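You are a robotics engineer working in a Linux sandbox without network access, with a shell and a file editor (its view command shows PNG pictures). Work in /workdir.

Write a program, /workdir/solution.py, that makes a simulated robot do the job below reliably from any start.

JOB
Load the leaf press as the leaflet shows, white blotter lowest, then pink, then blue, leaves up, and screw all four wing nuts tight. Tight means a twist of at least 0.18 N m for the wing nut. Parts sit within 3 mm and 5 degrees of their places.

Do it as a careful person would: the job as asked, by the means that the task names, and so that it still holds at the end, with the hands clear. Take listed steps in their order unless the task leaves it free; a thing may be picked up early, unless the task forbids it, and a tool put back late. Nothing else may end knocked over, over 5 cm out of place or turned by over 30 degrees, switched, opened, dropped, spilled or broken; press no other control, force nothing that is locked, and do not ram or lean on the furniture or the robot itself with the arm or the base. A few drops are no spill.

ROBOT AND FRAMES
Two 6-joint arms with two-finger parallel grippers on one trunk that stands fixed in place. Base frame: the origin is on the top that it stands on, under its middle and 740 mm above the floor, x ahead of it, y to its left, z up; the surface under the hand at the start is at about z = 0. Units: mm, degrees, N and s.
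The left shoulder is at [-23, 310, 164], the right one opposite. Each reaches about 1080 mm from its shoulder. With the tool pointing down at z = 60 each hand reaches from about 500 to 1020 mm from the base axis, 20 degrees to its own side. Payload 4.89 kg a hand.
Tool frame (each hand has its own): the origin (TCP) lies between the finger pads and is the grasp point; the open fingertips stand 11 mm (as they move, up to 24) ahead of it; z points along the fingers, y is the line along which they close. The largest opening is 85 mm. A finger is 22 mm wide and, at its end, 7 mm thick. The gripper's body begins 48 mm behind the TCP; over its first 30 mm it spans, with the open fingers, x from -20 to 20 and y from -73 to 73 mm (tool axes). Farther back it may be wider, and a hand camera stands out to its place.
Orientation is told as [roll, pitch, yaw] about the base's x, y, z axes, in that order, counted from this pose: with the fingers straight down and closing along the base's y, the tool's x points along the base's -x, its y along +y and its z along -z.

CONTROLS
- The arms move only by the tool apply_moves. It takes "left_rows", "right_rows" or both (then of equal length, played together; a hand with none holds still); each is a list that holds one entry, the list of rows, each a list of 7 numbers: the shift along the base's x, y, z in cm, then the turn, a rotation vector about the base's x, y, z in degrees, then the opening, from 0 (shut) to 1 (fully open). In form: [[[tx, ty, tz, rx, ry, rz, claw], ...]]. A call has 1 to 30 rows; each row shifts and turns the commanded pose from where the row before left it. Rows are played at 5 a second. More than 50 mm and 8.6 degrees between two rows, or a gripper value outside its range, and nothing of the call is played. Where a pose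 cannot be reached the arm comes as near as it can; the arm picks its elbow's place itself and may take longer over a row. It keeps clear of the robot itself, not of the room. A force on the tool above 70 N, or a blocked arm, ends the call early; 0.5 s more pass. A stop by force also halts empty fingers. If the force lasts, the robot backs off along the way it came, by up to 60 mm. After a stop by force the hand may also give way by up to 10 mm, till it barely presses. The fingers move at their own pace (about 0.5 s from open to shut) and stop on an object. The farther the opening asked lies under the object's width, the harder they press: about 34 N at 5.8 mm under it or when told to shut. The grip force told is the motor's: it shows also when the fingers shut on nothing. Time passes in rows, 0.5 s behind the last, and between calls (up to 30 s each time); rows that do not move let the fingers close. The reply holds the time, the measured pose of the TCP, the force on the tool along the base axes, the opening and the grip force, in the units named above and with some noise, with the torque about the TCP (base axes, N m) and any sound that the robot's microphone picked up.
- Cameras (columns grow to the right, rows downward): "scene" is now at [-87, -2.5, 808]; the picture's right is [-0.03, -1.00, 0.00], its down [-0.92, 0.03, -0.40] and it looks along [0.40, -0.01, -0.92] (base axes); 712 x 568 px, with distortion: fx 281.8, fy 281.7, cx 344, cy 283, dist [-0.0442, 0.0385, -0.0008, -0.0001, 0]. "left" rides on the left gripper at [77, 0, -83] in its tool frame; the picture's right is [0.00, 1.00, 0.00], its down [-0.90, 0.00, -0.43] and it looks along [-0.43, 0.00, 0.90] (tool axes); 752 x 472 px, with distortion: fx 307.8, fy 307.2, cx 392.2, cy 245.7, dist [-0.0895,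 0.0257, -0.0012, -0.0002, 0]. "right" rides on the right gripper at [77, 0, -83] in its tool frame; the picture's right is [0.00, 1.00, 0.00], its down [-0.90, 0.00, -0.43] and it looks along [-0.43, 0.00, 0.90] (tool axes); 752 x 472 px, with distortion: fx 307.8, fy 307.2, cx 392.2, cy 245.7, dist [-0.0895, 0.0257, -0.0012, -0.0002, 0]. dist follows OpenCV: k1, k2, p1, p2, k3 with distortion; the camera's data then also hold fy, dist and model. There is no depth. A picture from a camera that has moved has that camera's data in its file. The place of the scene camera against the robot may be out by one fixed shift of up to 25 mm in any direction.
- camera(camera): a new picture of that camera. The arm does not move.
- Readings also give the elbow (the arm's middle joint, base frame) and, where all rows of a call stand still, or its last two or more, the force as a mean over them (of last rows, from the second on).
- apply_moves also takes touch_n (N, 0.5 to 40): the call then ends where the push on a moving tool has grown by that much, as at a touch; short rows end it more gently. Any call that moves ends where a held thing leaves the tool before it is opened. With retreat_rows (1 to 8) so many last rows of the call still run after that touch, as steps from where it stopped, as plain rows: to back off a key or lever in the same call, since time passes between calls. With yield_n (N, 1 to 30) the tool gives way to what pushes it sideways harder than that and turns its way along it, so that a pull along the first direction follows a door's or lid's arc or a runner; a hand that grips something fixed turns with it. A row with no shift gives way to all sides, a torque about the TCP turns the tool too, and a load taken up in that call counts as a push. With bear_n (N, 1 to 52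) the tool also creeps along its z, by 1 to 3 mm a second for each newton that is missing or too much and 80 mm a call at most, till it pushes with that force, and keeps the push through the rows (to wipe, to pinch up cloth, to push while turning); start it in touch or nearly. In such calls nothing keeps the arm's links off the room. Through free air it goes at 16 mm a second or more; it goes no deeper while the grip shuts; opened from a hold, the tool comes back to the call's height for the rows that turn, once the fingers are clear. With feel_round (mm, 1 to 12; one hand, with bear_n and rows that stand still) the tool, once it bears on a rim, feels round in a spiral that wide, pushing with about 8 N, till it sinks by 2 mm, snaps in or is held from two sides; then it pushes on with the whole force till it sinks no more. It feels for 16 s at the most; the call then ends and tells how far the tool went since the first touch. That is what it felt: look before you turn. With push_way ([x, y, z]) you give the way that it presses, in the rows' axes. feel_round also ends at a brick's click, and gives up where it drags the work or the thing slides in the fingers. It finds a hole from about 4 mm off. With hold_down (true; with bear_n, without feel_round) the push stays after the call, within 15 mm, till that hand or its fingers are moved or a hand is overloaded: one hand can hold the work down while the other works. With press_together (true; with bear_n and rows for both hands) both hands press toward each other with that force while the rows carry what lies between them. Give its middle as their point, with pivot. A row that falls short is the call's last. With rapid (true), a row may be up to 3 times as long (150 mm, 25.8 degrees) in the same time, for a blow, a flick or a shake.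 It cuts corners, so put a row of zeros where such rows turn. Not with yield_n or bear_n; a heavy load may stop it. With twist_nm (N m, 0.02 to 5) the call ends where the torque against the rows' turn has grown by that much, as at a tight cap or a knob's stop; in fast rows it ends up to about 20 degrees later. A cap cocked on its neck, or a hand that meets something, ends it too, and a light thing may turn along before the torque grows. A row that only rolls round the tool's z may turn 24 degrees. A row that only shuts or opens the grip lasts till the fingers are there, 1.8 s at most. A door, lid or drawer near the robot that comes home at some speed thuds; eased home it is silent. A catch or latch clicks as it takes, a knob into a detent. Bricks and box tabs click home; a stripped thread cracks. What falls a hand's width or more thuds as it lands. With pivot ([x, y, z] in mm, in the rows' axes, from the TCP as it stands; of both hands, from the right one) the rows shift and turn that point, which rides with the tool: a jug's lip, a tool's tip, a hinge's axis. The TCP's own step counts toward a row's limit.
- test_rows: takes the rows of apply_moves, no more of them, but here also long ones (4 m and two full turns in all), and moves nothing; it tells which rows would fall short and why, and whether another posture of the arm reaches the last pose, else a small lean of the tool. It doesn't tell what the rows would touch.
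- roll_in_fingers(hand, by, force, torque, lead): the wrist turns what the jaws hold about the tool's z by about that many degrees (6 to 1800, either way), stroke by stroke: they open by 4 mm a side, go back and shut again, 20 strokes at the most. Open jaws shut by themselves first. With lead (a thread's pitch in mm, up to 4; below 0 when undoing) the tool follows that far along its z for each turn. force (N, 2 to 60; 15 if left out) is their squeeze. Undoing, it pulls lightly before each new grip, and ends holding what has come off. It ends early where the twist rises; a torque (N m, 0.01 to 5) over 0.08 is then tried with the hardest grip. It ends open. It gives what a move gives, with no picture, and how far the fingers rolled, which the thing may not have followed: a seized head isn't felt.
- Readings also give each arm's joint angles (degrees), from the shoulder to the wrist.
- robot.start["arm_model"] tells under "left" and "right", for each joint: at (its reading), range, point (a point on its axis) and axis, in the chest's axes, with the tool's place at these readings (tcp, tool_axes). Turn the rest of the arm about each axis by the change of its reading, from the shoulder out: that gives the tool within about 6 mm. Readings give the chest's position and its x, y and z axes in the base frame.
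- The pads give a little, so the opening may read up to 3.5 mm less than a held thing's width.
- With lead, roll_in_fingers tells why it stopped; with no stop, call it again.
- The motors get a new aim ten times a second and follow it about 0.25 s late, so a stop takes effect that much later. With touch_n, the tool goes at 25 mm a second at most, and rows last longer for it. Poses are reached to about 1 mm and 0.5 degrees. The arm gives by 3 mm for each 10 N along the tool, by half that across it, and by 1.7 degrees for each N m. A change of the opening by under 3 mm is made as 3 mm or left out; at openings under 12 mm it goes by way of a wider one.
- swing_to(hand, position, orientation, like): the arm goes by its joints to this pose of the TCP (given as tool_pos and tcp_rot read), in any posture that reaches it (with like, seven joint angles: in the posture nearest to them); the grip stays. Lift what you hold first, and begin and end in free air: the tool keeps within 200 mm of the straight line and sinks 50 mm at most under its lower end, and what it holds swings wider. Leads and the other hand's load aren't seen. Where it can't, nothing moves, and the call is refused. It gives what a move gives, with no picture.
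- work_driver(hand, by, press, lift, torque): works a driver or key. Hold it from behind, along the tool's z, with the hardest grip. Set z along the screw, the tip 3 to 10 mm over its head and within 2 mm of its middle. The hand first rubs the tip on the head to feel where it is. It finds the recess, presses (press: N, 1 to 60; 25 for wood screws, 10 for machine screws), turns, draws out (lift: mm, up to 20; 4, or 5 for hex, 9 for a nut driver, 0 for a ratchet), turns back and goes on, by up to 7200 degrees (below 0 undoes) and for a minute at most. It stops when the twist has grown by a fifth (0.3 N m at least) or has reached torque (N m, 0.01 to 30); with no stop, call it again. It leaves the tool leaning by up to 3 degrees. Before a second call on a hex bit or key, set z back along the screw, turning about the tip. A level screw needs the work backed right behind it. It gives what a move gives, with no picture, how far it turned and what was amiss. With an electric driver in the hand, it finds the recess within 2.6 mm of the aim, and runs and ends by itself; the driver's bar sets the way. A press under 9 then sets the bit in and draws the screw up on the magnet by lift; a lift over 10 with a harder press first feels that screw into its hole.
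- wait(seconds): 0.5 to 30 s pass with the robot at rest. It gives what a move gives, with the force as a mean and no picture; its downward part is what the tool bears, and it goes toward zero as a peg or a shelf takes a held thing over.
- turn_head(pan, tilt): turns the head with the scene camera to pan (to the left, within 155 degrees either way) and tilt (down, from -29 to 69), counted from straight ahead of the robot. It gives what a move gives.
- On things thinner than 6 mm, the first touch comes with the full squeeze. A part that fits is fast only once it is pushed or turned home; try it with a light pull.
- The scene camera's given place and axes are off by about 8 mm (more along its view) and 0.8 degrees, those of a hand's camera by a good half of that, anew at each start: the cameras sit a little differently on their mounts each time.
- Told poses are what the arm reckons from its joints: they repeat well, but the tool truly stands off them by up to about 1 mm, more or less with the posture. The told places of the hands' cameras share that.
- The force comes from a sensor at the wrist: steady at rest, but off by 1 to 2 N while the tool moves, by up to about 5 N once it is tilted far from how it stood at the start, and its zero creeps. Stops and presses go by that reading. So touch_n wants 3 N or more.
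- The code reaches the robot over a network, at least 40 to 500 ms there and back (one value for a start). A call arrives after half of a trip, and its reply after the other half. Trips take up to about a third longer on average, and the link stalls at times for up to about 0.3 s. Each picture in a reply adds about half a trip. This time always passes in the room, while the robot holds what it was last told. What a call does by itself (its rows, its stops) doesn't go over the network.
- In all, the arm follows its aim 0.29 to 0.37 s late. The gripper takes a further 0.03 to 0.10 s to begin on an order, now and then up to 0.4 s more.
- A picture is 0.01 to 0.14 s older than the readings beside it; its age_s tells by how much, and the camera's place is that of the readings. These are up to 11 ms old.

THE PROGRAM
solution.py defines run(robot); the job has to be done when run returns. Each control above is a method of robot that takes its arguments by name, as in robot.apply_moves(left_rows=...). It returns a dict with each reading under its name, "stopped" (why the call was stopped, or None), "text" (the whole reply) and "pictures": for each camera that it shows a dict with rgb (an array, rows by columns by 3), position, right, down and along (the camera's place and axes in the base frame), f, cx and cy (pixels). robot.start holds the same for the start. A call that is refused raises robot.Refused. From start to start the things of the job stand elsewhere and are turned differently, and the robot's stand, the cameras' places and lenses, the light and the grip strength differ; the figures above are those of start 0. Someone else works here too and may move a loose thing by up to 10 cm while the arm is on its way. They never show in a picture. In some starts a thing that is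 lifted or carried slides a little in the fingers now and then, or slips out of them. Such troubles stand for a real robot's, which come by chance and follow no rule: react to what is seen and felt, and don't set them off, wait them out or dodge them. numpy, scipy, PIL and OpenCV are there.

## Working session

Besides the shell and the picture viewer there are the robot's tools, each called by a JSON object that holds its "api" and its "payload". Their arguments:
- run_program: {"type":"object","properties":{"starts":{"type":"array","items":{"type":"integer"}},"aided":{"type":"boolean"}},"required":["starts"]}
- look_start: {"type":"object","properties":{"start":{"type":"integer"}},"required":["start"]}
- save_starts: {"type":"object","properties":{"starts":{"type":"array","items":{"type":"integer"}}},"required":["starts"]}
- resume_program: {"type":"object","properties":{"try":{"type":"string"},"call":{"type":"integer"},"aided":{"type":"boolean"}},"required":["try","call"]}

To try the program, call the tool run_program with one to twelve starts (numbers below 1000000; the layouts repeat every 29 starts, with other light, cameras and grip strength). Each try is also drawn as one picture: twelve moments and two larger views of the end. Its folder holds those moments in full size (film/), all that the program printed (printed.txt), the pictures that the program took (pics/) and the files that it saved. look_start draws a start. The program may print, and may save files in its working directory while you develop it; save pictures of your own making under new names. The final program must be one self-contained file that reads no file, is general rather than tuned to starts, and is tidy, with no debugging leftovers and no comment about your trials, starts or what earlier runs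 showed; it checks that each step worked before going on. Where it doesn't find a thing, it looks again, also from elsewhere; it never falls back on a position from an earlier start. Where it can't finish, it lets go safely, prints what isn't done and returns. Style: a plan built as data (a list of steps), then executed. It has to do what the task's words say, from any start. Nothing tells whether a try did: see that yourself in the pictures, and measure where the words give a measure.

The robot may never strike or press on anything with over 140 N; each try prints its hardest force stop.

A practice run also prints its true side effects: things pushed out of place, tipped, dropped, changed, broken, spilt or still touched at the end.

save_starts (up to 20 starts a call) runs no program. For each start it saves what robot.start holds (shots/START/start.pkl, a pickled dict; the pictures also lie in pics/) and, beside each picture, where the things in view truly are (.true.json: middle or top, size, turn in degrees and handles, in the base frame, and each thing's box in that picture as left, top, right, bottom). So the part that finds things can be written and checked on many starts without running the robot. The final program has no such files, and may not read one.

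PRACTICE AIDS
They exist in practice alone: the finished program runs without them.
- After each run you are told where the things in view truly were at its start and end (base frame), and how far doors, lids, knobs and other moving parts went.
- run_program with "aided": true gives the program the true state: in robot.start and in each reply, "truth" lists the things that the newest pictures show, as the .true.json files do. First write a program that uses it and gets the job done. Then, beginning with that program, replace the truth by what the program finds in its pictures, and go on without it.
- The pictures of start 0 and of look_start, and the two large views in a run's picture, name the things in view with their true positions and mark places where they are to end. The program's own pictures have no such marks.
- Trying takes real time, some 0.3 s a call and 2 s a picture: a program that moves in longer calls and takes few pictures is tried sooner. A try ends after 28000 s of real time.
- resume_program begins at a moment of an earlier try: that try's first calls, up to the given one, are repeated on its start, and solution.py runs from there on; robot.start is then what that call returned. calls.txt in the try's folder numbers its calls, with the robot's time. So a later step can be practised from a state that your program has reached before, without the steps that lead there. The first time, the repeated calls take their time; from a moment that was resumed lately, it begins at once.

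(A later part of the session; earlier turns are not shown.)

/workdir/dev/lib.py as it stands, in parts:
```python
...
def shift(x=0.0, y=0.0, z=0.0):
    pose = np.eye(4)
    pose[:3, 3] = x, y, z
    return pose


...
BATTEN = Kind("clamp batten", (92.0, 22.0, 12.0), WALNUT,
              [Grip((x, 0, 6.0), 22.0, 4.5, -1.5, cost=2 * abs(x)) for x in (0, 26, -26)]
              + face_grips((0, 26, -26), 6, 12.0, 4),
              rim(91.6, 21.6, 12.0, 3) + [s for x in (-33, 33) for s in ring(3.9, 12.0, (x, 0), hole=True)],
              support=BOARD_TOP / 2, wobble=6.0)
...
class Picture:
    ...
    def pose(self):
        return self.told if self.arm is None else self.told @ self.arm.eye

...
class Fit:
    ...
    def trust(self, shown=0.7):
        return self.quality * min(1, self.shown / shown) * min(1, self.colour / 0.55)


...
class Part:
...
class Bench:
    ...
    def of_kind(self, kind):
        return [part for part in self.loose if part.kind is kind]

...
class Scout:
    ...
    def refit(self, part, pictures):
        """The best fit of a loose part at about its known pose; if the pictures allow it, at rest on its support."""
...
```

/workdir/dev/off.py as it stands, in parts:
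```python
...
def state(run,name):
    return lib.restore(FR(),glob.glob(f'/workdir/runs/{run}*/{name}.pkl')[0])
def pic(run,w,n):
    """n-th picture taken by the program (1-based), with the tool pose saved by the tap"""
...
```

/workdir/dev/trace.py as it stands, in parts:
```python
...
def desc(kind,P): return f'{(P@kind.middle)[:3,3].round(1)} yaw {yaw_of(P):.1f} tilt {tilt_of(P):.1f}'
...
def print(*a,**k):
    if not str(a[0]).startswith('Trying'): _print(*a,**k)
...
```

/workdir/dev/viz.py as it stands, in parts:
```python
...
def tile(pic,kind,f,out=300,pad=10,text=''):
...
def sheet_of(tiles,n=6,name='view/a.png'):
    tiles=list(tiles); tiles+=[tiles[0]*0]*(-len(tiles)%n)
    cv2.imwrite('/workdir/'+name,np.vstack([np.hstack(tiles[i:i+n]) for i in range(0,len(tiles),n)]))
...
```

View /workdir/view/b35.png

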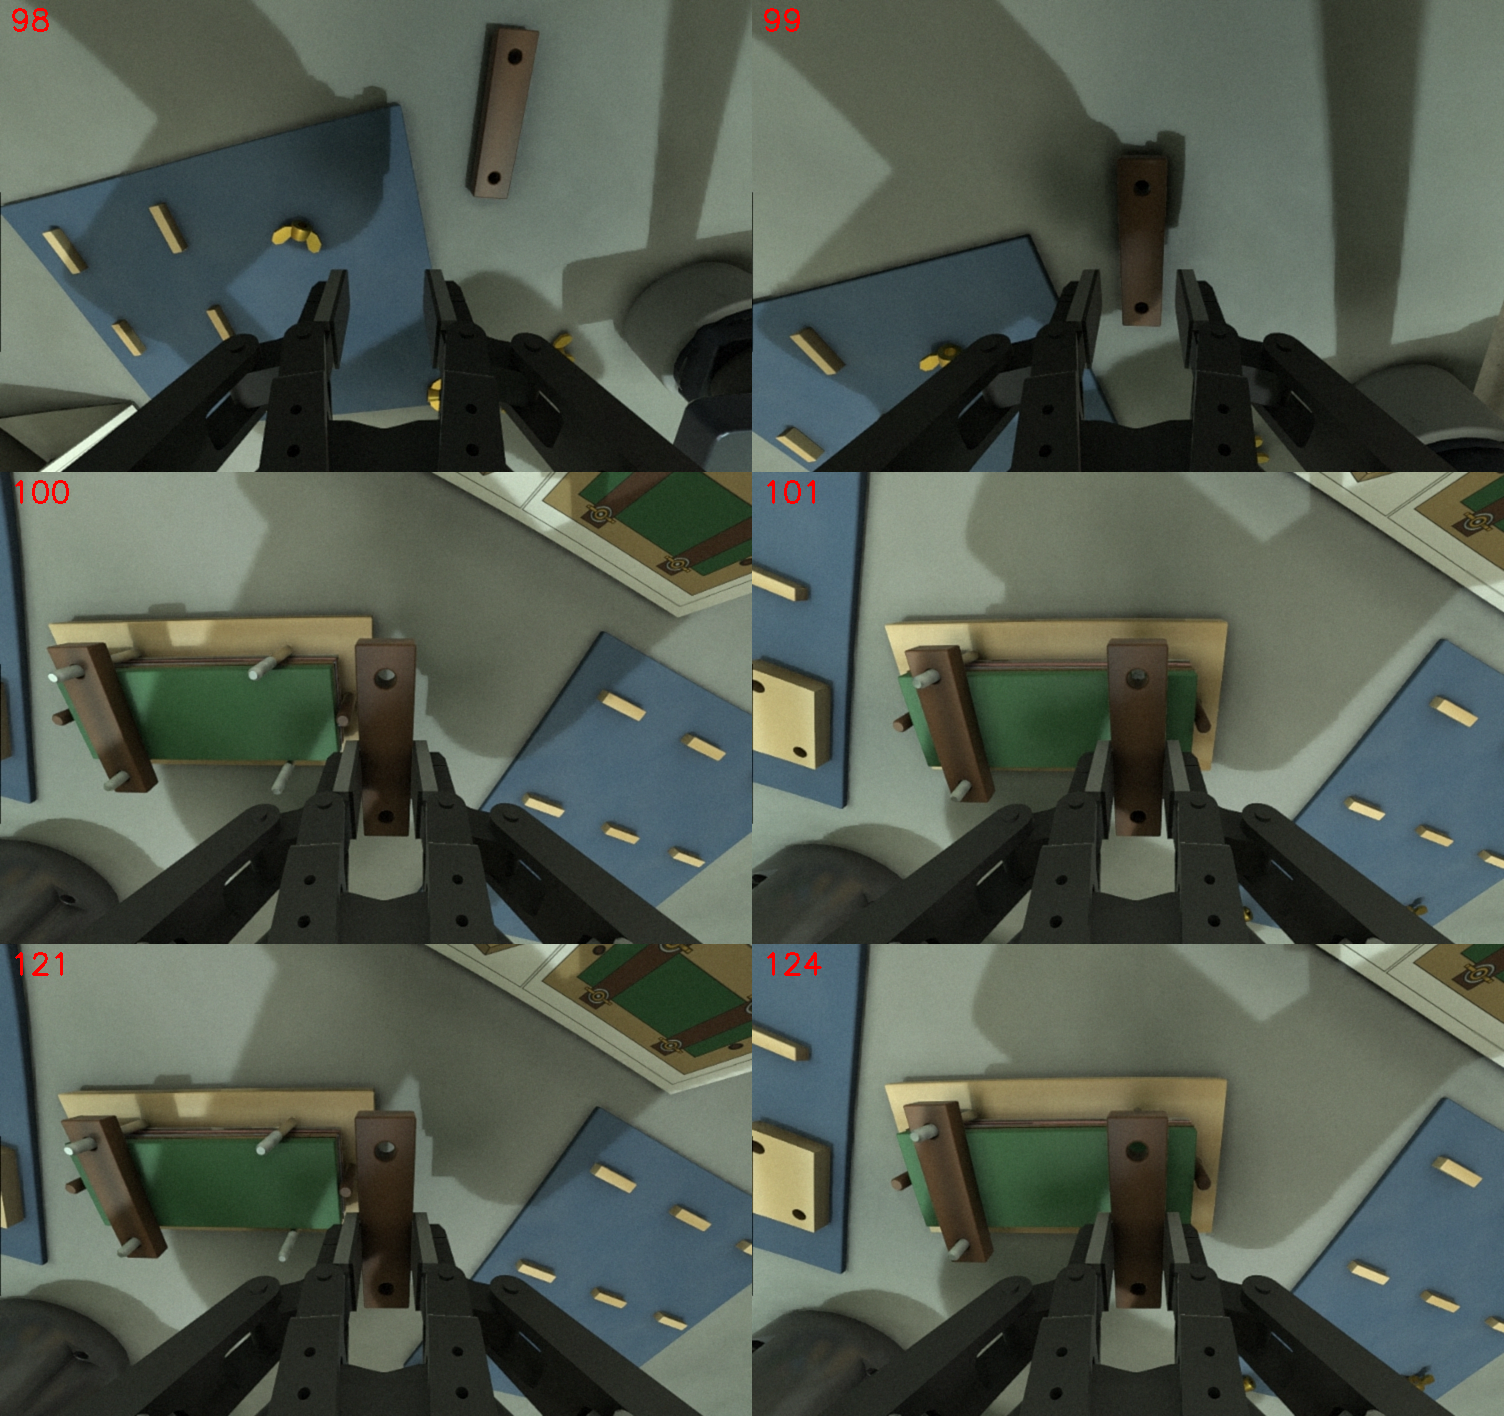

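```bash
cd /workdir; cat dev/viz.py | head -70; cat src/40_vision.py
```

```text
import sys,pickle,time,json; sys.path.insert(0,'/workdir/dev')
from lib import *
import lib; lib.log=lambda *a: None
np.set_printoptions(suppress=True,precision=2,linewidth=170)
def tile(pic,kind,f,out=300,pad=10,text=''):
    uv=pic.project(apply(f.pose,kind.points())); c=(uv.min(0)+uv.max(0))/2; h=(uv.max(0)-uv.min(0)).max()/2+pad; s=out/2/h
    M=np.float32([[s,0,out/2-s*c[0]],[0,s,out/2-s*c[1]]]); im=cv2.warpAffine(np.uint8(255*(pic.rgb[...,::-1]/255)**.7),M,(out,out),flags=cv2.INTER_CUBIC)
    P,_,_=expected_edges(pic,kind,f.pose)
    for q in pic.project(apply(f.pose,P)): cv2.circle(im,tuple(np.int32((q-c)*s*4+out*2)),4,(0,0,255),-1,shift=2)
    for sg in f.sightings:
        if sg.picture is pic:
            for q in sg.pixels: cv2.circle(im,tuple(np.int32((q-c)*s*4+out*2)),3,(0,255,0),-1,shift=2)
    cv2.putText(im,f'{text} q{f.quality:.2f} s{f.shown:.2f} c{f.colour:.2f}',(2,12),0,.42,(0,255,255),1)
    return im
def sheet_of(tiles,n=6,name='view/a.png'):
    tiles=list(tiles); tiles+=[tiles[0]*0]*(-len(tiles)%n)
    cv2.imwrite('/workdir/'+name,np.vstack([np.hstack(tiles[i:i+n]) for i in range(0,len(tiles),n)]))
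def desc(kind,P): return f'{(P@kind.middle)[:3,3].round(1)} yaw {yaw_of(P):.1f} tilt {tilt_of(P):.1f}'
def survey_pics(s):
    f,truth=pickle.load(open('/workdir/dev/truth.pkl','rb'))[s]
    D=pickle.load(open('/workdir/'+f,'rb')); st=pickle.load(open(f'/workdir/shots/{s}/start.pkl','rb'))
    A={n:Arm(n,st) for n in('left','right')}; P=[]
    for tag,h,rd,p,_ in D:
        if h=='scene': continue
        p=dict(p); p['rgb']=cv2.imdecode(p['rgb'],1); A[h].read(rd); P.append(Picture(p,A[h]))
    return P,A,truth,st

# ------------------------------------------------------------------------------------ vision

EDGE_NOISE = 0.35       # pixels
FAINT_EDGE = 3.0        # grey levels in half a pixel


def finger_boxes(opening):
    """Tool-frame boxes (middle pose, size) of the fingers, their links and the palm, a little oversize."""
    tip, side = tip_reach(opening), opening / 2
    return [(shift(0, sign * (side + y), tip - back), size) for sign in (-1, 1) for y, back, size in (
        (3.7, 19, (24, 9.5, 40)), (10, 27, (18, 12, 42)), (17, 66, (42, 36, 52)))] + [(shift(z=-64), (42, 90, 34))]


def blocked(origin, points, boxes):
    """Which of the points are hidden from the origin behind one of the boxes."""
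    rays = (points - origin).reshape(-1, 3).T
    hidden = np.zeros(rays.shape[1], bool)
    for middle, size in boxes:
        start, half = (origin - middle[:3, 3]) @ middle[:3, :3], np.array(size) / 2
        slowness = 1 / (middle[:3, :3].T @ rays + 1e-9)
        a, b = (-half - start)[:, None] * slowness, (half - start)[:, None] * slowness
        enter, leave = np.minimum(a, b).max(0), np.maximum(a, b).min(0)
        hidden |= (enter < leave) & (enter < 1) & (leave > 0)
    return hidden.reshape(points.shape[:-1])


class Picture:
    """A picture with its camera's place.  A hand's picture also knows the tool's pose."""

    def __init__(self, shot, arm=None):
        self.rgb = np.float32(shot["rgb"])
        self.told = np.eye(4)
        self.told[:3] = np.stack([shot[key] for key in ("right", "down", "along", "position")], 1)
        self.focus = np.array([shot["f"], shot.get("fy", shot["f"])])
        self.centre = np.array([shot["cx"], shot["cy"]]) - 0.5
        self.lens = np.array(shot.get("dist", np.zeros(5)), float)
        self.arm = arm
        self.tool = None if arm is None else arm.pose.copy()
        self.screens = [] if arm is None else [(arm.pose @ m, size) for m, size in finger_boxes(arm.opening)]
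        self.grey = self.table_colour()

    @property
    def pose(self):
        return self.told if self.arm is None else self.told @ self.arm.eye

    def behind(self, boxes):
        """The same picture, with what these boxes hide left out."""
        picture = copy.copy(self)
        picture.screens = self.screens + boxes
        return picture

    def aim(self):
        """The point of the table in the picture's middle."""
        return self.pose[:3, 3] - self.pose[:3, 2] * self.pose[2, 3] / self.pose[2, 2]

    def raised(self, pose, height):
        """A pose moved along its line of sight till it is that much higher."""
        ray = self.pose[:3, 3] - pose[:3, 3]
        return shift(*ray * height / ray[2]) @ pose

    def project(self, points, pose=None):
        pose = self.pose if pose is None else pose
        local = (points - pose[:3, 3]) @ pose[:3, :3]
        depth = np.maximum(local[..., 2], 1.0)
        x, y = local[..., 0] / depth, local[..., 1] / depth
        k1, k2, p1, p2, _ = self.lens
        square = np.minimum(x * x + y * y, 4.0)
        radial = 1 + square * (k1 + k2 * square)
        return self.centre + self.focus * np.stack([x * radial + 2 * p1 * x * y + p2 * (square + 2 * x * x),
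                                                    y * radial + p1 * (square + 2 * y * y) + 2 * p2 * x * y], -1)

    def shows(self, points):
        pixels = self.project(points)
        inside = ((pixels > 5) & (pixels < np.array(self.rgb.shape[1::-1]) - 6)).all(-1)
        return inside & ~blocked(self.pose[:3, 3], points, self.screens)

    def colours(self, pixels):
        pixels = np.float32(pixels)
        return cv2.remap(self.rgb, pixels[..., 0], pixels[..., 1], cv2.INTER_LINEAR, borderMode=cv2.BORDER_REPLICATE)

    @staticmethod
    def raw_tint(colours):
        red, green, blue = np.moveaxis(np.log(np.maximum(colours, 0) + 4), -1, 0)
        return np.stack([red - green, blue - green, green], -1)

    def tint(self, colours):
        return self.raw_tint(colours) - self.grey

    def table_colour(self):
        """The tint of the bare table, which shows the camera's colour cast and exposure."""
        points = plane_grid((270, 0), (280, 800), 8.0, 0.0)
        tints = self.raw_tint(self.colours(self.project(points)))[self.shows(points)]
        known = getattr(self.arm, "grey", None)
        grey = np.array([-0.07, -0.11, np.log(120)]) if known is None else known.copy()
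        for reach in (0.12, 0.08, 0.06, 0.05) if known is None else (0.05,):
            near = tints[(np.linalg.norm(tints[:, :2] - grey[:2], axis=1) < reach) & (tints[:, 2] > np.log(45))]
            if len(near) > 60:
                grey[2] = np.percentile(near[:, 2], 60)
                grey[:2] = np.median(near[:, :2], 0) if known is None else grey[:2]
        return grey

    def plan_view(self, colour, points):
        """How much each point of a grid has a colour, and whether it can be seen."""
        seen = self.shows(points)
        return np.float32(colour.likeness(self.tint(self.colours(self.project(points)))) * seen), np.float32(seen)


def plane_grid(middle, reach, step, z):
    """Level points, with x along the columns and y along the rows."""
    x, y = (m + step * np.arange(-int(r / step), int(r / step) + 1) for m, r in zip(middle, np.broadcast_to(reach, 2)))
    return np.stack([*np.meshgrid(x, y), np.full((len(y), len(x)), float(z))], -1)


# -- searching by colour and shape

def stencil(kind, pose, eye, z, cells):
    """Masks of a part and of its surroundings, as a view from the eye casts them on the level z."""
    step, half, band = np.linalg.norm(kind.size) / cells, int(0.7 * cells), cells // 18
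    body = np.zeros((2 * half + 1,) * 2, np.uint8)
    middle = (pose @ kind.middle)[:2, 3]
    for piece in kind.pieces:
        points = apply(pose, piece[piece[:, 2] == kind.size[2]] if len(kind.edges) else piece)
        cast = eye + (points - eye) * ((z - eye[2]) / (points[:, 2:] - eye[2]))
        hull = cv2.convexHull(np.int32(((cast[:, :2] - middle) / step + half) * 16 + 0.5))
        cv2.fillConvexPoly(body, hull, 1, shift=4)
    kernel = np.ones((2 * band + 1,) * 2, np.uint8)
    around = cv2.dilate(body, kernel) - body
    if min(kind.size[:2]) > 40:
        body -= cv2.erode(body, kernel)         # leaves cover a blotter's middle
    return np.float32(body / body.sum()), np.float32(around / around.sum())


def match(picture, kind, attitude, place, yaws, cells, slack):
    """The best (score, yaw, place) of a part near a place, on a grid of so many cells to its length."""
    step = np.linalg.norm(kind.size) / cells
    like, seen = picture.plan_view(kind.colour, plane_grid(place[:2], (int(0.7 * cells) + slack + 0.5) * step,
                                                           step, place[2]))
    trials = []
    for yaw in yaws:
        masks = stencil(kind, flat(place[0], place[1], 0, yaw) @ attitude, picture.pose[:3, 3], place[2], cells)
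        body, around = (cv2.matchTemplate(like, mask, cv2.TM_CCORR) for mask in masks)
        if not seen.all():
            body /= np.maximum(cv2.matchTemplate(seen, masks[0], cv2.TM_CCORR), 0.7)
            around /= np.maximum(cv2.matchTemplate(seen, masks[1], cv2.TM_CCORR), 0.3)
        _, score, _, at = cv2.minMaxLoc(body - 0.7 * around)
        trials.append((score, yaw, place + np.array([at[0] - slack, at[1] - slack, 0]) * step))
    return max(trials, key=lambda trial: trial[0])


def peaks_of(scores, grid, spacing, least, most):
    """The highest peaks (score, point) of scores on a grid, before the leaflet."""
    peaks = np.argwhere((scores == ndimage.maximum_filter(scores, int(spacing) | 1)) & (scores > least)
                        & (grid[..., 0] < LEAFLET_FOOT - 10))
    return sorted(((scores[tuple(at)], grid[tuple(at)]) for at in peaks), key=lambda peak: -peak[0])[:most]


def spot_washers(picture, middle, reach, support):
    """Washers have the table's colour, so they are found by their two round edges."""
    step = 0.9
    grid = plane_grid(middle[:2], reach, step, support + WASHER.size[2])
    light = cv2.GaussianBlur(np.log(picture.colours(picture.project(grid)).mean(-1) + 20), (0, 0), 0.7)
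    slope = cv2.Sobel(light, cv2.CV_32F, 1, 0) + 1j * cv2.Sobel(light, cv2.CV_32F, 0, 1)
    direction = slope ** 2 / (np.abs(slope) ** 2 + 0.15 ** 2) * picture.shows(grid)
    offsets = plane_grid((0, 0), 12, step, 0) @ (1, 1j, 0)
    rings = [np.exp(-(np.abs(offsets) - radius) ** 2 / 0.8) for radius in (9.0, 3.25)]
    radial = np.exp(2j * np.angle(offsets)) * (0.7 * rings[0] / rings[0].sum() + 0.3 * rings[1] / rings[1].sum())
    scores = sum(cv2.filter2D(np.float32(part(direction)), -1, np.float32(part(radial))) for part in (np.real, np.imag))
    return [(score, shift(x, y, support)) for score, (x, y, _) in peaks_of(scores, grid, 20, 0.3, 10)]


def spot(picture, kind, middle, reach, rest, support):
    """Rough poses (score, pose) of parts of one kind in a picture, within reach of a place."""
    if kind is WASHER:
        return spot_washers(picture, middle, reach, support)
    attitude, period = kind.rests[rest]
    attitude = shift(z=support) @ attitude
    kind = kind.look(attitude)
    z = apply(attitude, kind.edges[:1, :3] if len(kind.edges) else kind.points())[:, 2].mean()
    width = min(max(kind.size[1], 10), 60)
    step = max(width / 10, 1.5)
    grid = plane_grid(middle[:2], reach, step, z)
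    blurred = cv2.GaussianBlur(picture.plan_view(kind.colour, grid)[0], (0, 0), 0.35 * width / step)
    blurred -= 0.7 * cv2.GaussianBlur(blurred, (0, 0), 0.9 * width / step)
    found = []
    for _, place in peaks_of(blurred, grid, 1.2 * width / step, 0.09, 10 if period else 30):
        score, yaw, place = match(picture, kind, attitude, place, range(0, period or 1, 12), 36, 15)
        if score > 0.2:
            yaws = yaw + np.arange(-6, 7, 2) if period else [0]
            score, yaw, place = match(picture, kind, attitude, place, yaws, 72, 5)
        if score > 0.25:
            found.append((score, flat(place[0], place[1], 0, yaw) @ attitude))
    return apart(kind, found)


def spot_askew(pictures, kind, middle, known):
    """Rough poses of a large part that may lean on anything, by a random search for its colour in several pictures.

    known: the corners of other things of that colour.
    """
    samples = np.array(rim(*kind.size[:2], kind.size[2] / 2, 12))
    points = np.concatenate([samples[:, :3] + out * samples[:, 3:6] for out in (-4, 4 + kind.size[2] / 2)])
    weights = np.repeat((1, -0.7), len(samples)) / len(samples) / len(pictures)
    likes = [np.float32(kind.colour.likeness(picture.tint(picture.rgb))) for picture in pictures]
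    for (picture, like), outline in itertools.product(zip(pictures, likes), known):
        if picture.shows(outline).any():
            cv2.fillConvexPoly(like, cv2.convexHull(np.int32(picture.project(outline))), 0.1)
    chance = np.random.default_rng(0)
    for _ in range(4):
        states = chance.uniform(-1, 1, (3000, 6)) * (110, 110, 35, 90, 35, 90) + (*middle[:2], 35, 0, 0, 0)
        for spread in np.geomspace(0.25, 0.01, 14):
            axes = Rotation.from_euler("xyz", states[:, 3:], degrees=True).as_matrix()
            places = points @ axes.transpose(0, 2, 1) + states[:, None, :3]
            scores = 0.02 * np.minimum(places[:, :len(samples), 2].min(1), 0)
            for picture, like in zip(pictures, likes):
                blurred = cv2.GaussianBlur(like, (0, 0), 0.5 + 20 * spread)
                scores += cv2.remap(blurred, np.float32(picture.project(places)), None, cv2.INTER_LINEAR) @ weights
            best = states[np.argsort(-scores)[:30]]
            states = np.vstack([best, chance.normal(best.repeat(15, 0), spread * np.array([60, 60, 60, 90, 50, 50]))])
        if scores.max() > 0.25:
            x, y, z, roll, tip, yaw = best[0]
            yield flat(x, y, z, yaw) @ turn(Y * tip) @ turn(X * roll)


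def apart(kind, found):
    """The best of scored poses (score, pose, ...) that do not stand for one and the same part."""
    kept = []
    for entry in sorted(found, key=lambda entry: -entry[0]):
        if not any(overlap(kind, entry[1], kind, other[1]) for other in kept):
            kept.append(entry)
    return kept


def overlap(kind, pose, other_kind, other_pose):
    """Whether, seen from above, a part's middle lies so near another part that both cannot be there."""
    middle, other = pose @ kind.middle, other_pose @ other_kind.middle
    point = np.append(middle[:2, 3], other[2, 3])
    return box_distance(point, [(other, other_kind.size)]) < min(max(min(kind.size[:2]) / 2 - 1, 6), 12)


# -- fitting a part to the edges in pictures

def expected_edges(picture, kind, pose):
    """Part-frame points on edges that the picture should show, their normals in it, and their flags."""
    if len(kind.edges):
        return drawn_edges(picture, kind.edges, pose, kind.wall)
    outline = outline_edges(picture, kind, pose)
    if len(kind.marks) and unit(picture.pose[:3, 3] - pose[:3, 3]) @ pose[:3, 2] > 0.65:
        return [np.concatenate(pair) for pair in zip(outline, drawn_edges(picture, kind.marks, pose))]
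    return outline


def drawn_edges(picture, samples, pose, wall=0.0):
    points, outward = samples[:, :3], samples[:, 3:6]
    facing = (outward * (apply(inverse(pose), picture.pose[:3, 3]) - points)).sum(1) > 0
    points = points - np.outer(facing, wall * Z)
    pixels, beside, outside = (picture.project(apply(pose, points + 0.1 * step))
                               for step in (0, np.cross(Z, outward), outward))
    normals = unit(beside - pixels)[:, ::-1] * (1, -1)
    return points, normals * np.sign(((outside - pixels) * normals).sum(1))[:, None], samples[:, 6]


def outline_edges(picture, kind, pose):
    hulls, samples = [], []
    for owner, piece in enumerate(kind.pieces):
        pixels = picture.project(apply(pose, piece))
        order = cv2.convexHull(np.float32(pixels), returnPoints=False)[:, 0]
        a, b = pixels[order], pixels[np.roll(order, -1)]
        normals = unit(b - a)[:, ::-1] * (1, -1)
        hulls.append((a, normals))
        ends = np.concatenate([[0], np.cumsum(np.linalg.norm(b - a, axis=1))])
        places = np.linspace(0, ends[-1], max(16, int(ends[-1] / 2.2)), endpoint=False)
        side = np.searchsorted(ends, places, "right") - 1
        share = ((places - ends[side]) / np.diff(ends)[side])[:, None]
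        points = piece[order[side]] * (1 - share) + piece[np.roll(order, -1)[side]] * share
        samples.append(np.column_stack([points, normals[side], np.full(len(side), owner)]))
    samples = np.concatenate(samples)
    pixels = picture.project(apply(pose, samples[:, :3]))
    free = samples[:, 2] > (kind.sunk + 4 if kind.open_below else -1)
    for owner, (a, normals) in enumerate(hulls):
        free &= (samples[:, 5] == owner) | (((pixels[:, None] - a) * normals).sum(-1).max(1) > 0.7)
    return samples[free, :3], samples[free, 3:5], np.full(free.sum(), 2)


@dataclass
class Sighting:
    """Where points of a part were found in a picture, each across its edge."""
    picture: Picture
    points: np.ndarray
    pixels: np.ndarray
    normals: np.ndarray
    coloured: np.ndarray
    weights: np.ndarray     # faint edges count less
    sought: int
    total: int

    def misses(self, pose, camera=None):
        return ((self.picture.project(apply(pose, self.points), camera) - self.pixels) * self.normals).sum(1)


def sight(picture, kind, pose, reach):
    """Search across each expected edge, up to so many pixels away, for the real one."""
    points, normals, flags = expected_edges(picture, kind, pose)
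    total = len(points)
    usable = picture.shows(apply(pose, points)) & ((flags > 0) | (reach < 3))
    points, normals, flags = points[usable], normals[usable], flags[usable]
    pixels = picture.project(apply(pose, points))
    if len(points) == 0:
        return Sighting(picture, points, pixels, normals, flags, flags, 0, total)
    offsets = np.arange(-reach - 2.5, reach + 2.6, 0.5)
    line = pixels[:, None] + offsets[:, None] * normals[:, None]
    sideways = (normals[:, ::-1] * (1, -1))[:, None]
    profile = sum(picture.colours(line + k * sideways) for k in (-0.8, 0, 0.8)) / 3
    light = (profile @ (0.3, 0.59, 0.11))[..., None]
    slope = np.linalg.norm(ndimage.gaussian_filter1d(light + 0.6 * (profile - light), 1.3, axis=1, order=1), axis=-1)
    like = kind.colour.likeness(picture.tint(profile))
    before, here, after = slope[:, 3:-5], slope[:, 4:-4], slope[:, 5:-3]
    inner, outer, offsets = like[:, :-8], like[:, 8:], offsets[4:-4]
    contrast = here / (light[:, 4:-4, 0] + 25)
    score = (np.sqrt(np.minimum(contrast, 0.25)) * np.exp(-0.5 * (offsets / (0.8 * reach)) ** 2)
             * np.where(flags[:, None] > 0, 0.25 + inner, 1)
             * (1 - np.where(flags[:, None] > 1, 0.8, 0.3 * flags[:, None]) * outer))
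    score *= (here >= before) & (here > after) & (contrast > 0.012)
    at = np.arange(len(points)), score.argmax(1)
    between_steps = 0.25 * (before - after)[at] / np.minimum((before - 2 * here + after)[at], -1e-6)
    found = score[at] > 0
    pixels = pixels + (offsets[at[1]] + between_steps)[:, None] * normals
    columns = points, pixels, normals, np.where(flags > 0, inner[at], 1), here[at] / np.hypot(here[at], FAINT_EDGE)
    return Sighting(picture, *(column[found] for column in columns), len(points), total)


def robust_solve(misses, step, spread, scale, rounds=3):
    """Gauss-Newton on a step that makes the misses small; spread is its prior, scale a tolerable miss."""
    for _ in range(rounds):
        now = misses(step)
        slopes = np.stack([misses(step + 0.01 * axis) - now for axis in np.eye(len(step))], 1) / 0.01
        weights = 1 / (1 + (now / scale) ** 2) ** 2 / max(scale, 2 * EDGE_NOISE) ** 2
        prior = np.diag(1 / np.square(spread))
        step = step - np.linalg.solve((slopes.T * weights) @ slopes + prior, (slopes.T * weights) @ now + prior @ step)
    return step


@dataclass
class Fit:
    pose: np.ndarray
    quality: float          # the share of the sought edges that lie where they should
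    shown: float            # the share of the part's edges that could be sought
    colour: float           # how far the part has its kind's colour along them
    sightings: list
    step: np.ndarray        # from the pose with which it began

    def trust(self, shown=0.7):
        return self.quality * min(1, self.shown / shown) * min(1, self.colour / 0.55)


def fit(pictures, kind, pose, spread, axes=None, reaches=(6, 4, 2.5, 2), guess=(0, 0, 0, 0, 0, 0)):
    """Refine a part's pose.

    spread: how far it may be off, along and about axes at the part's middle.  guess: where the search begins.
    """
    frame = (np.eye(4) if axes is None else axes).copy()
    frame[:3, 3] = (pose @ kind.middle)[:3, 3]
    local = inverse(frame) @ pose
    step = np.array(guess, float)
    pose = frame @ nudge(step) @ local
    for reach in reaches:
        sightings = [sight(picture, kind, pose, reach) for picture in pictures]

        def misses(trial):
            moved = frame @ nudge(trial) @ local
            return np.concatenate([s.misses(moved) * s.weights for s in sightings])
        step = robust_solve(misses, step, spread, max(reach / 3, 0.7))
        pose = frame @ nudge(step) @ local
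    close = [np.abs(s.misses(pose)) < 0.9 for s in sightings]
    return Fit(pose, min(c.sum() / max(s.sought, 1) for c, s in zip(close, sightings)),
               max(s.sought / max(s.total, 1) for s in sightings),
               min(s.coloured[c].mean() if c.any() else 0 for c, s in zip(close, sightings)), sightings, step)


def detect(picture, kind, middle, reach, levels=()):
    """Fits (trust, pose, fit) of the parts of one kind that a picture shows near a place."""
    found = []
    for rest, support in kind.lodgings(levels):
        for score, pose in spot(picture, kind, middle, reach, rest, support):
            wobble = kind.wobble
            result = fit([picture], kind.look(pose), pose, (4, 4, 5, wobble, wobble, 6))
            found.append((result.trust() * min(1, score / 0.35), result.pose, result))
    return sorted((entry for entry in found if entry[0] > 0.3), key=lambda entry: -entry[0])
```

```bash
cd /workdir; cat > /tmp/v.py <<'E'
from off import *
w=state('071_start35','s13')
P=[pic('071_start35',w,n) for n in (98,99)]
print([desc(p.kind,p.pose) for p in w.bench.of_kind(BATTEN)])
part=w.bench.of_kind(BATTEN)[0]
lib.log=print
T=[]
r=w.scout.refit(part,P[:1]); T.append(tile(P[0],BATTEN,r,450)); print(desc(BATTEN,r.pose),r.trust())
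part.pose=r.pose
r=w.scout.refit(part,P); T+= [tile(p,BATTEN,r,450) for p in P]; print(desc(BATTEN,r.pose),r.trust())
for dx in (-8,-6,-4,0,4,6,8):
    q=Part(BATTEN,r.pose@shift(dx)); r2=w.scout.refit(q,P); print(dx,desc(BATTEN,r2.pose),r2.trust())
    if dx in(-6,6): T+=[tile(p,BATTEN,r2,450) for p in P]
sheet_of(T,4)
E
dev/py /tmp/v.py; grep -i batten runs/071_start35/log.txt | head; head -c 1500 runs/071_start35/printed.txt
```

```text
['[ 148.4 -173.6   10.6] yaw 77.4 tilt 5.8']
  refit free 0.71 hover 0.6 rest 0.71
[ 146.1 -172.8    7. ] yaw 75.0 tilt 2.3 0.7129629629629629
  refit free 0.62 hover -0.3 rest 0.59
[ 145.8 -172.7    6.4] yaw 75.1 tilt 1.7 0.5925925925925926
  refit free 0.92 hover -0.6 rest 0.90
-8 [ 144.  -179.6    6.2] yaw 75.2 tilt 1.4 0.8981481481481481
  refit free 0.92 hover -0.6 rest 0.90
-6 [ 144.  -179.7    6.2] yaw 75.2 tilt 1.5 0.8981481481481481
  refit free 0.92 hover -0.6 rest 0.91
-4 [ 144.  -179.6    6.2] yaw 75.2 tilt 1.4 0.9074074074074074
  refit free 0.62 hover -0.3 rest 0.56
0 [ 145.8 -172.8    6.4] yaw 75.1 tilt 1.7 0.5648148148148148
  refit free 0.63 hover -0.0 rest 0.56
4 [ 146.3 -171.2    6.3] yaw 75.3 tilt 2.0 0.5648148148148148
  refit free 0.59 hover -1.1 rest 0.59
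6 [ 148.  -164.8    6.8] yaw 75.2 tilt 1.9 0.5925925925925926
  refit free 0.59 hover -0.4 rest 0.57
8 [ 148.1 -164.5    6.6] yaw 75.2 tilt 1.7 0.5740740740740741
384 p86 STEP 12 place: clamp batten at (50.0, 0.0), 44 mm up
392 p88 TROUBLE the clamp batten is not where it was
399 p90 candidate clamp batten 0.9 [8.1 -81. 5.6] yaw 20.6 tilt 1.7
436 p97 STEP 13 place: clamp batten at (-50.0, 0.0), 44 mm up
ALL DONE
```

View /workdir/view/a.png

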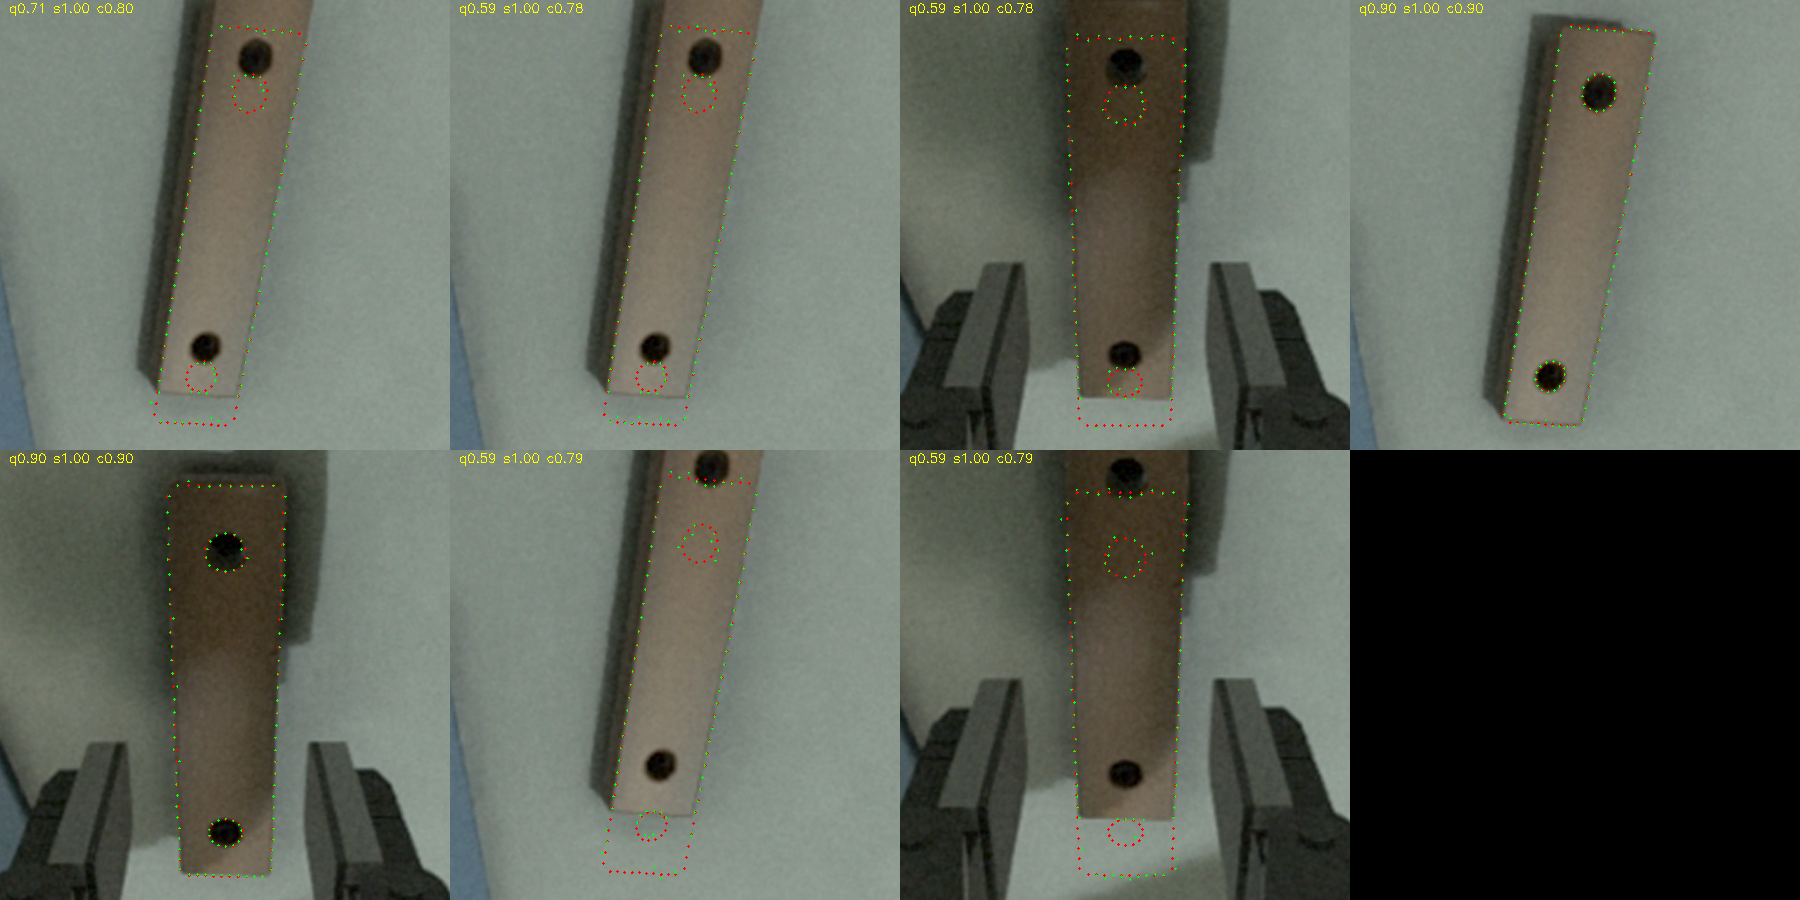

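```bash
cd /workdir; grep -n -B8 -A22 "TROUBLE the blue" runs/071_start35/log.txt | cut -c1-200 | head -70; for r in runs/069* runs/070* runs/071* runs/064_start36; do echo $r; grep " seen " $r/log.txt | awk '{for(i=1;i<=NF;i++) if($i=="q") {q=$(i+1)}; if (q<0.8) print}' | cut -c1-150; done
```

```text
116-275 p60 placed [0.2 0.3 26.4] yaw 0.0 tilt 0.3 q 0.90 s 1.00 c 0.92
117-276 p60 476s saved s9
118-276 p60 STEP 9 place: blue blotter at (0.0, 0.0), 28 mm up
119-276 p60 move [422.8 542.7 16.5] yaw -1.7 tilt 0.8 left 0 False 0 0
120-281 p61 refit free 1.00 hover 0.9 rest 1.00
121-281 p61 seen 1 [422. 542.7 16.] yaw -1.4 tilt 0.8 q 1.00 s 0.76 c 0.94
122-284 p62 refit free 0.49 hover -0.3 rest 0.49
123-284 p62 seen 2 [422.2 542.6 15.9] yaw -1.5 tilt 1.1 q 1.00 s 0.80 c 0.27
124:284 p62 TROUBLE the blue blotter is not where it was
125-291 p64 refit free 1.00 hover 0.7 rest 1.00
126-291 p64 candidate blue blotter 1.0 [422.3 542.4 16.] yaw -1.5 tilt 0.1
127-294 p65 press [368.5 273.3 6.8] yaw 113.7 tilt 0.0 q 1.00 s 0.82 c 0.97
128-294 p65 move [422.3 542.4 16.] yaw -1.5 tilt 0.1 left 0 False 0 0
129-299 p66 refit free 1.00 hover 1.0 rest 1.00
130-299 p66 seen 1 [422.5 542.4 15.9] yaw -1.5 tilt 0.6 q 1.00 s 0.77 c 0.81
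131-302 p67 refit free 0.90 hover 0.2 rest 0.90
132-302 p67 seen 2 [422.5 542.3 16.1] yaw -1.5 tilt 0.5 q 1.00 s 0.82 c 0.50
133-304 p67 gripped 58.1 20.2 [-0.8 0.2 0.4] [-0. 0.2 0.3] False
134-309 p68 press [368.2 273.6 6.8] yaw 113.7 tilt 0.0 q 1.00 s 0.40 c 1.00
135-309 p68 held [1. 0.7 0.1 0. 0.5 -0.1] 0.97 [-1. 0.7 -0.4 -0. 0.2 0.1] 0.99
136-312 p69 held [-0. -0.1 0. -0. -0. 0.] 0.98 [0. -0.1 -0.4 0. -0.4 -0.1] 1.00
137-312 p69 press [368.3 273.5 6.8] yaw 113.7 tilt 0.0 q 0.99 s 0.51 c 0.97
138-313 p69 lined [-0.2 -0.4 -0.2] [-0.1 -0.3 -0.2]
139-316 p70 held [0.2 -0.2 0.1 -0. 0.1 0.] 0.96 [-0.2 -0.2 -0.6 -0. -0.4 -0.] 0.98
140-319 p71 held [0.3 -0. 0. 0. -0.2 0.1] 1.00 [-0.3 -0. -0.4 -0. -0.5 -0.1] 1.00
141-320 p71 sunk 0.4 drop 5.1
142-324 p72 placed [-0.6 0.5 30.] yaw -0.2 tilt 0.1 q 0.99 s 1.00 c 0.48
143-325 p72 549s saved s10
144-325 p72 STEP 10 place: drying card at (0.0, 0.0), 31 mm up
145-325 p72 move [424.9 -158.9 16.3] yaw 0.1 tilt 0.6 left 0 False 0 0
146-330 p73 refit free 1.00 hover 0.7 rest 1.00
runs/069_start63
341 p76 seen 2 [279.8 262.5 17.3] yaw 92.4 tilt 0.4 q 0.65 s 1.00 c 0.95
377 p83 seen 2 [276.1 -490.4 13.1] yaw 78.0 tilt 7.1 q 0.72 s 1.00 c 0.96
427 p89 seen 2 [191. -491.2 10.8] yaw 74.7 tilt 13.1 q 0.78 s 1.00 c 0.84
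891 p148 seen 1 [249.1 -296.7 13.6] yaw 50.5 tilt 81.9 q 0.74 s 1.00 c 0.96
894 p149 seen 2 [249.8 -296.8 11.9] yaw -5.6 tilt 92.9 q 0.69 s 1.00 c 0.95
1050 p162 seen 2 [301.7 -325.5 12.4] yaw 56.5 tilt 92.7 q 0.78 s 1.00 c 0.92
runs/069_start70
413 p91 seen 2 [221.8 -179.4 11.8] yaw 100.8 tilt 3.8 q 0.77 s 1.00 c 0.98
553 p121 seen 2 [212. -99.2 12.9] yaw -4.2 tilt 88.3 q 0.64 s 1.00 c 0.98
557 p122 seen 1 [211.7 -98.6 13.9] yaw 24.5 tilt 78.1 q 0.75 s 1.00 c 0.96
560 p123 seen 2 [212.3 -99.1 12.3] yaw -13.4 tilt 91.0 q 0.70 s 1.00 c 0.99
715 p135 seen 1 [139. -199.2 7.] yaw -63.6 tilt 86.7 q 0.76 s 1.00 c 0.78
718 p136 seen 2 [139.1 -199.3 6.4] yaw 164.3 tilt 90.2 q 0.73 s 1.00 c 0.79
866 p149 seen 2 [77.5 -177.6 8.2] yaw -9.6 tilt 77.3 q 0.65 s 1.00 c 0.98
1029 p163 seen 1 [257.2 -342.8 12.6] yaw -71.1 tilt 89.9 q 0.72 s 1.00 c 0.89
1032 p164 seen 2 [257. -343. 12.1] yaw -69.8 tilt 90.2 q 0.72 s 1.00 c 0.89
1100 p177 seen 1 [95.2 -13.9 18.2] yaw 39.4 tilt 10.1 q 0.53 s 1.00 c 0.86
1127 p184 seen 1 [94.6 -16.5 10.4] yaw 32.9 tilt 23.2 q 0.71 s 1.00 c 0.85
1130 p185 seen 2 [95. -13.2 17.5] yaw 33.1 tilt 23.9 q 0.51 s 1.00 c 0.68
1149 p190 seen 1 [93. -17.9 10.1] yaw 47.1 tilt 7.4 q 0.58 s 1.00 c 0.81
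1152 p191 seen 2 [94.9 -13.3 17.3] yaw 43.6 tilt 9.2 q 0.59 s 1.00 c 0.79
1211 p202 seen 2 [107.3 -94.7 6.4] yaw 126.7 tilt 89.8 q 0.74 s 1.00 c 0.87
runs/070_start43
98 p24 seen 2 [266.3 446.8 28.] yaw 0.2 tilt 0.8 q 0.73 s 1.00 c 0.78
335 p76 seen 2 [275.5 599.8 18.1] yaw 94.2 tilt 1.6 q 0.62 s 1.00 c 0.94
368 p83 seen 2 [107. 49.5 6.1] yaw 134.2 tilt 1.0 q 0.70 s 1.00 c 0.96
699 p134 seen 2 [315.8 -129.5 12.4] yaw 60.3 tilt 88.7 q 0.78 s 1.00 c 0.96
runs/070_start48
378 p82 seen 2 [279. 594.9 18.] yaw 86.6 tilt 1.2 q 0.77 s 1.00 c 0.99
579 p125 seen 2 [297.9 54.2 13.] yaw -73.1 tilt 88.2 q 0.76 s 1.00 c 0.98
610 p130 seen 2 [349.2 117.2 6.5] yaw 89.2 tilt 89.8 q 0.77 s 1.00 c 0.98
805 p150 seen 2 [220.2 119.5 7.] yaw -97.6 tilt 92.9 q 0.76 s 1.00 c 0.67
958 p163 seen 2 [60.3 -97.8 7.7] yaw -9.9 tilt 76.7 q 0.77 s 1.00 c 0.93
1117 p176 seen 2 [227.3 -197.8 13.] yaw -72.4 tilt 89.0 q 0.73 s 1.00 c 0.71
runs/071_start32
104 p24 seen 2 [250.4 448. 29.1] yaw -1.3 tilt 2.2 q 0.72 s 1.00 c 0.94
399 p89 seen 2 [123.9 -55.9 6.3] yaw 97.4 tilt 1.6 q 0.76 s 1.00 c 0.97
543 p119 seen 2 [173.2 35.5 7.] yaw 148.8 tilt 89.9 q 0.77 s 1.00 c 0.95
691 p131 seen 1 [91.8 36.9 6.1] yaw -179.2 tilt 89.8 q 0.75 s 1.00 c 0.92
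694 p132 seen 2 [91.1 37.1 5.7] yaw -63.4 tilt 93.7 q 0.75 s 1.00 c 0.92
833 p143 seen 1 [308.3 -121. 11.8] yaw -17.6 tilt 88.5 q 0.73 s 1.00 c 0.89
836 p144 seen 2 [307.9 -121.2 12.2] yaw -11.2 tilt 90.0 q 0.76 s 1.00 c 0.87
845 p145 seen 1 [306.9 -121.4 13.1] yaw -6.2 tilt 91.5 q 0.75 s 1.00 c 0.92
848 p146 seen 2 [307.2 -121.5 13.8] yaw -3.8 tilt 92.7 q 0.75 s 1.00 c 0.92
874 p151 seen 2 [315.8 -113. 12.] yaw 115.9 tilt 118.8 q 0.76 s 1.00 c 0.91
1029 p163 seen 1 [251.1 -116.1 12.9] yaw -102.0 tilt 88.2 q 0.78 s 1.00 c 0.99
1032 p164 seen 2 [251.1 -116.6 13.5] yaw -102.7 tilt 88.1 q 0.76 s 1.00 c 0.96
1036 p165 seen 1 [251.1 -116.2 13.] yaw -99.0 tilt 89.2 q 0.72 s 1.00 c 0.99
1039 p166 seen 2 [250.9 -116.5 13.4] yaw -94.5 tilt 90.9 q 0.76 s 1.00 c 0.98
runs/071_start35
102 p24 seen 2 [257.8 437.2 29.] yaw 0.8 tilt 1.5 q 0.77 s 1.00 c 0.96
392 p88 seen 2 [93.6 -81.5 13.3] yaw 22.0 tilt 6.6 q 0.15 s 1.00 c 0.03
445 p98 seen 1 [146.1 -172.8 7.] yaw 75.0 tilt 2.3 q 0.71 s 1.00 c 0.80
448 p99 seen 2 [145.8 -172.7 6.4] yaw 75.1 tilt 1.7 q 0.59 s 1.00 c 0.78
1200 p196 seen 2 [284.4 -133.9 12.8] yaw -39.7 tilt 91.0 q 0.77 s 1.00 c 0.98
runs/064_start36
682 p148 seen 1 [217.9 60.9 11.9] yaw 149.2 tilt 84.3 q 0.39 s 1.00 c 0.80
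852 p166 seen 2 [202.5 134.7 7.5] yaw -91.0 tilt 90.5 q 0.77 s 1.00 c 0.99
859 p168 seen 2 [202.3 134.3 6.5] yaw -100.1 tilt 92.5 q 0.71 s 1.00 c 0.99
1025 p186 seen 2 [246.6 -157. 13.6] yaw 5.5 tilt 88.9 q 0.71 s 1.00 c 0.98
1029 p187 seen 1 [246.4 -156.8 14.3] yaw -75.1 tilt 120.3 q 0.78 s 1.00 c 0.98
1032 p188 seen 2 [246.9 -157.3 12.3] yaw -9.6 tilt 93.0 q 0.69 s 1.00 c 0.98
1077 p196 seen 2 [216.7 121.8 6.7] yaw 90.9 tilt 89.4 q 0.79 s 1.00 c 0.98
1230 p209 seen 2 [59.3 -67.5 6.5] yaw -152.8 tilt 93.5 q 0.77 s 1.00 c 0.99
```

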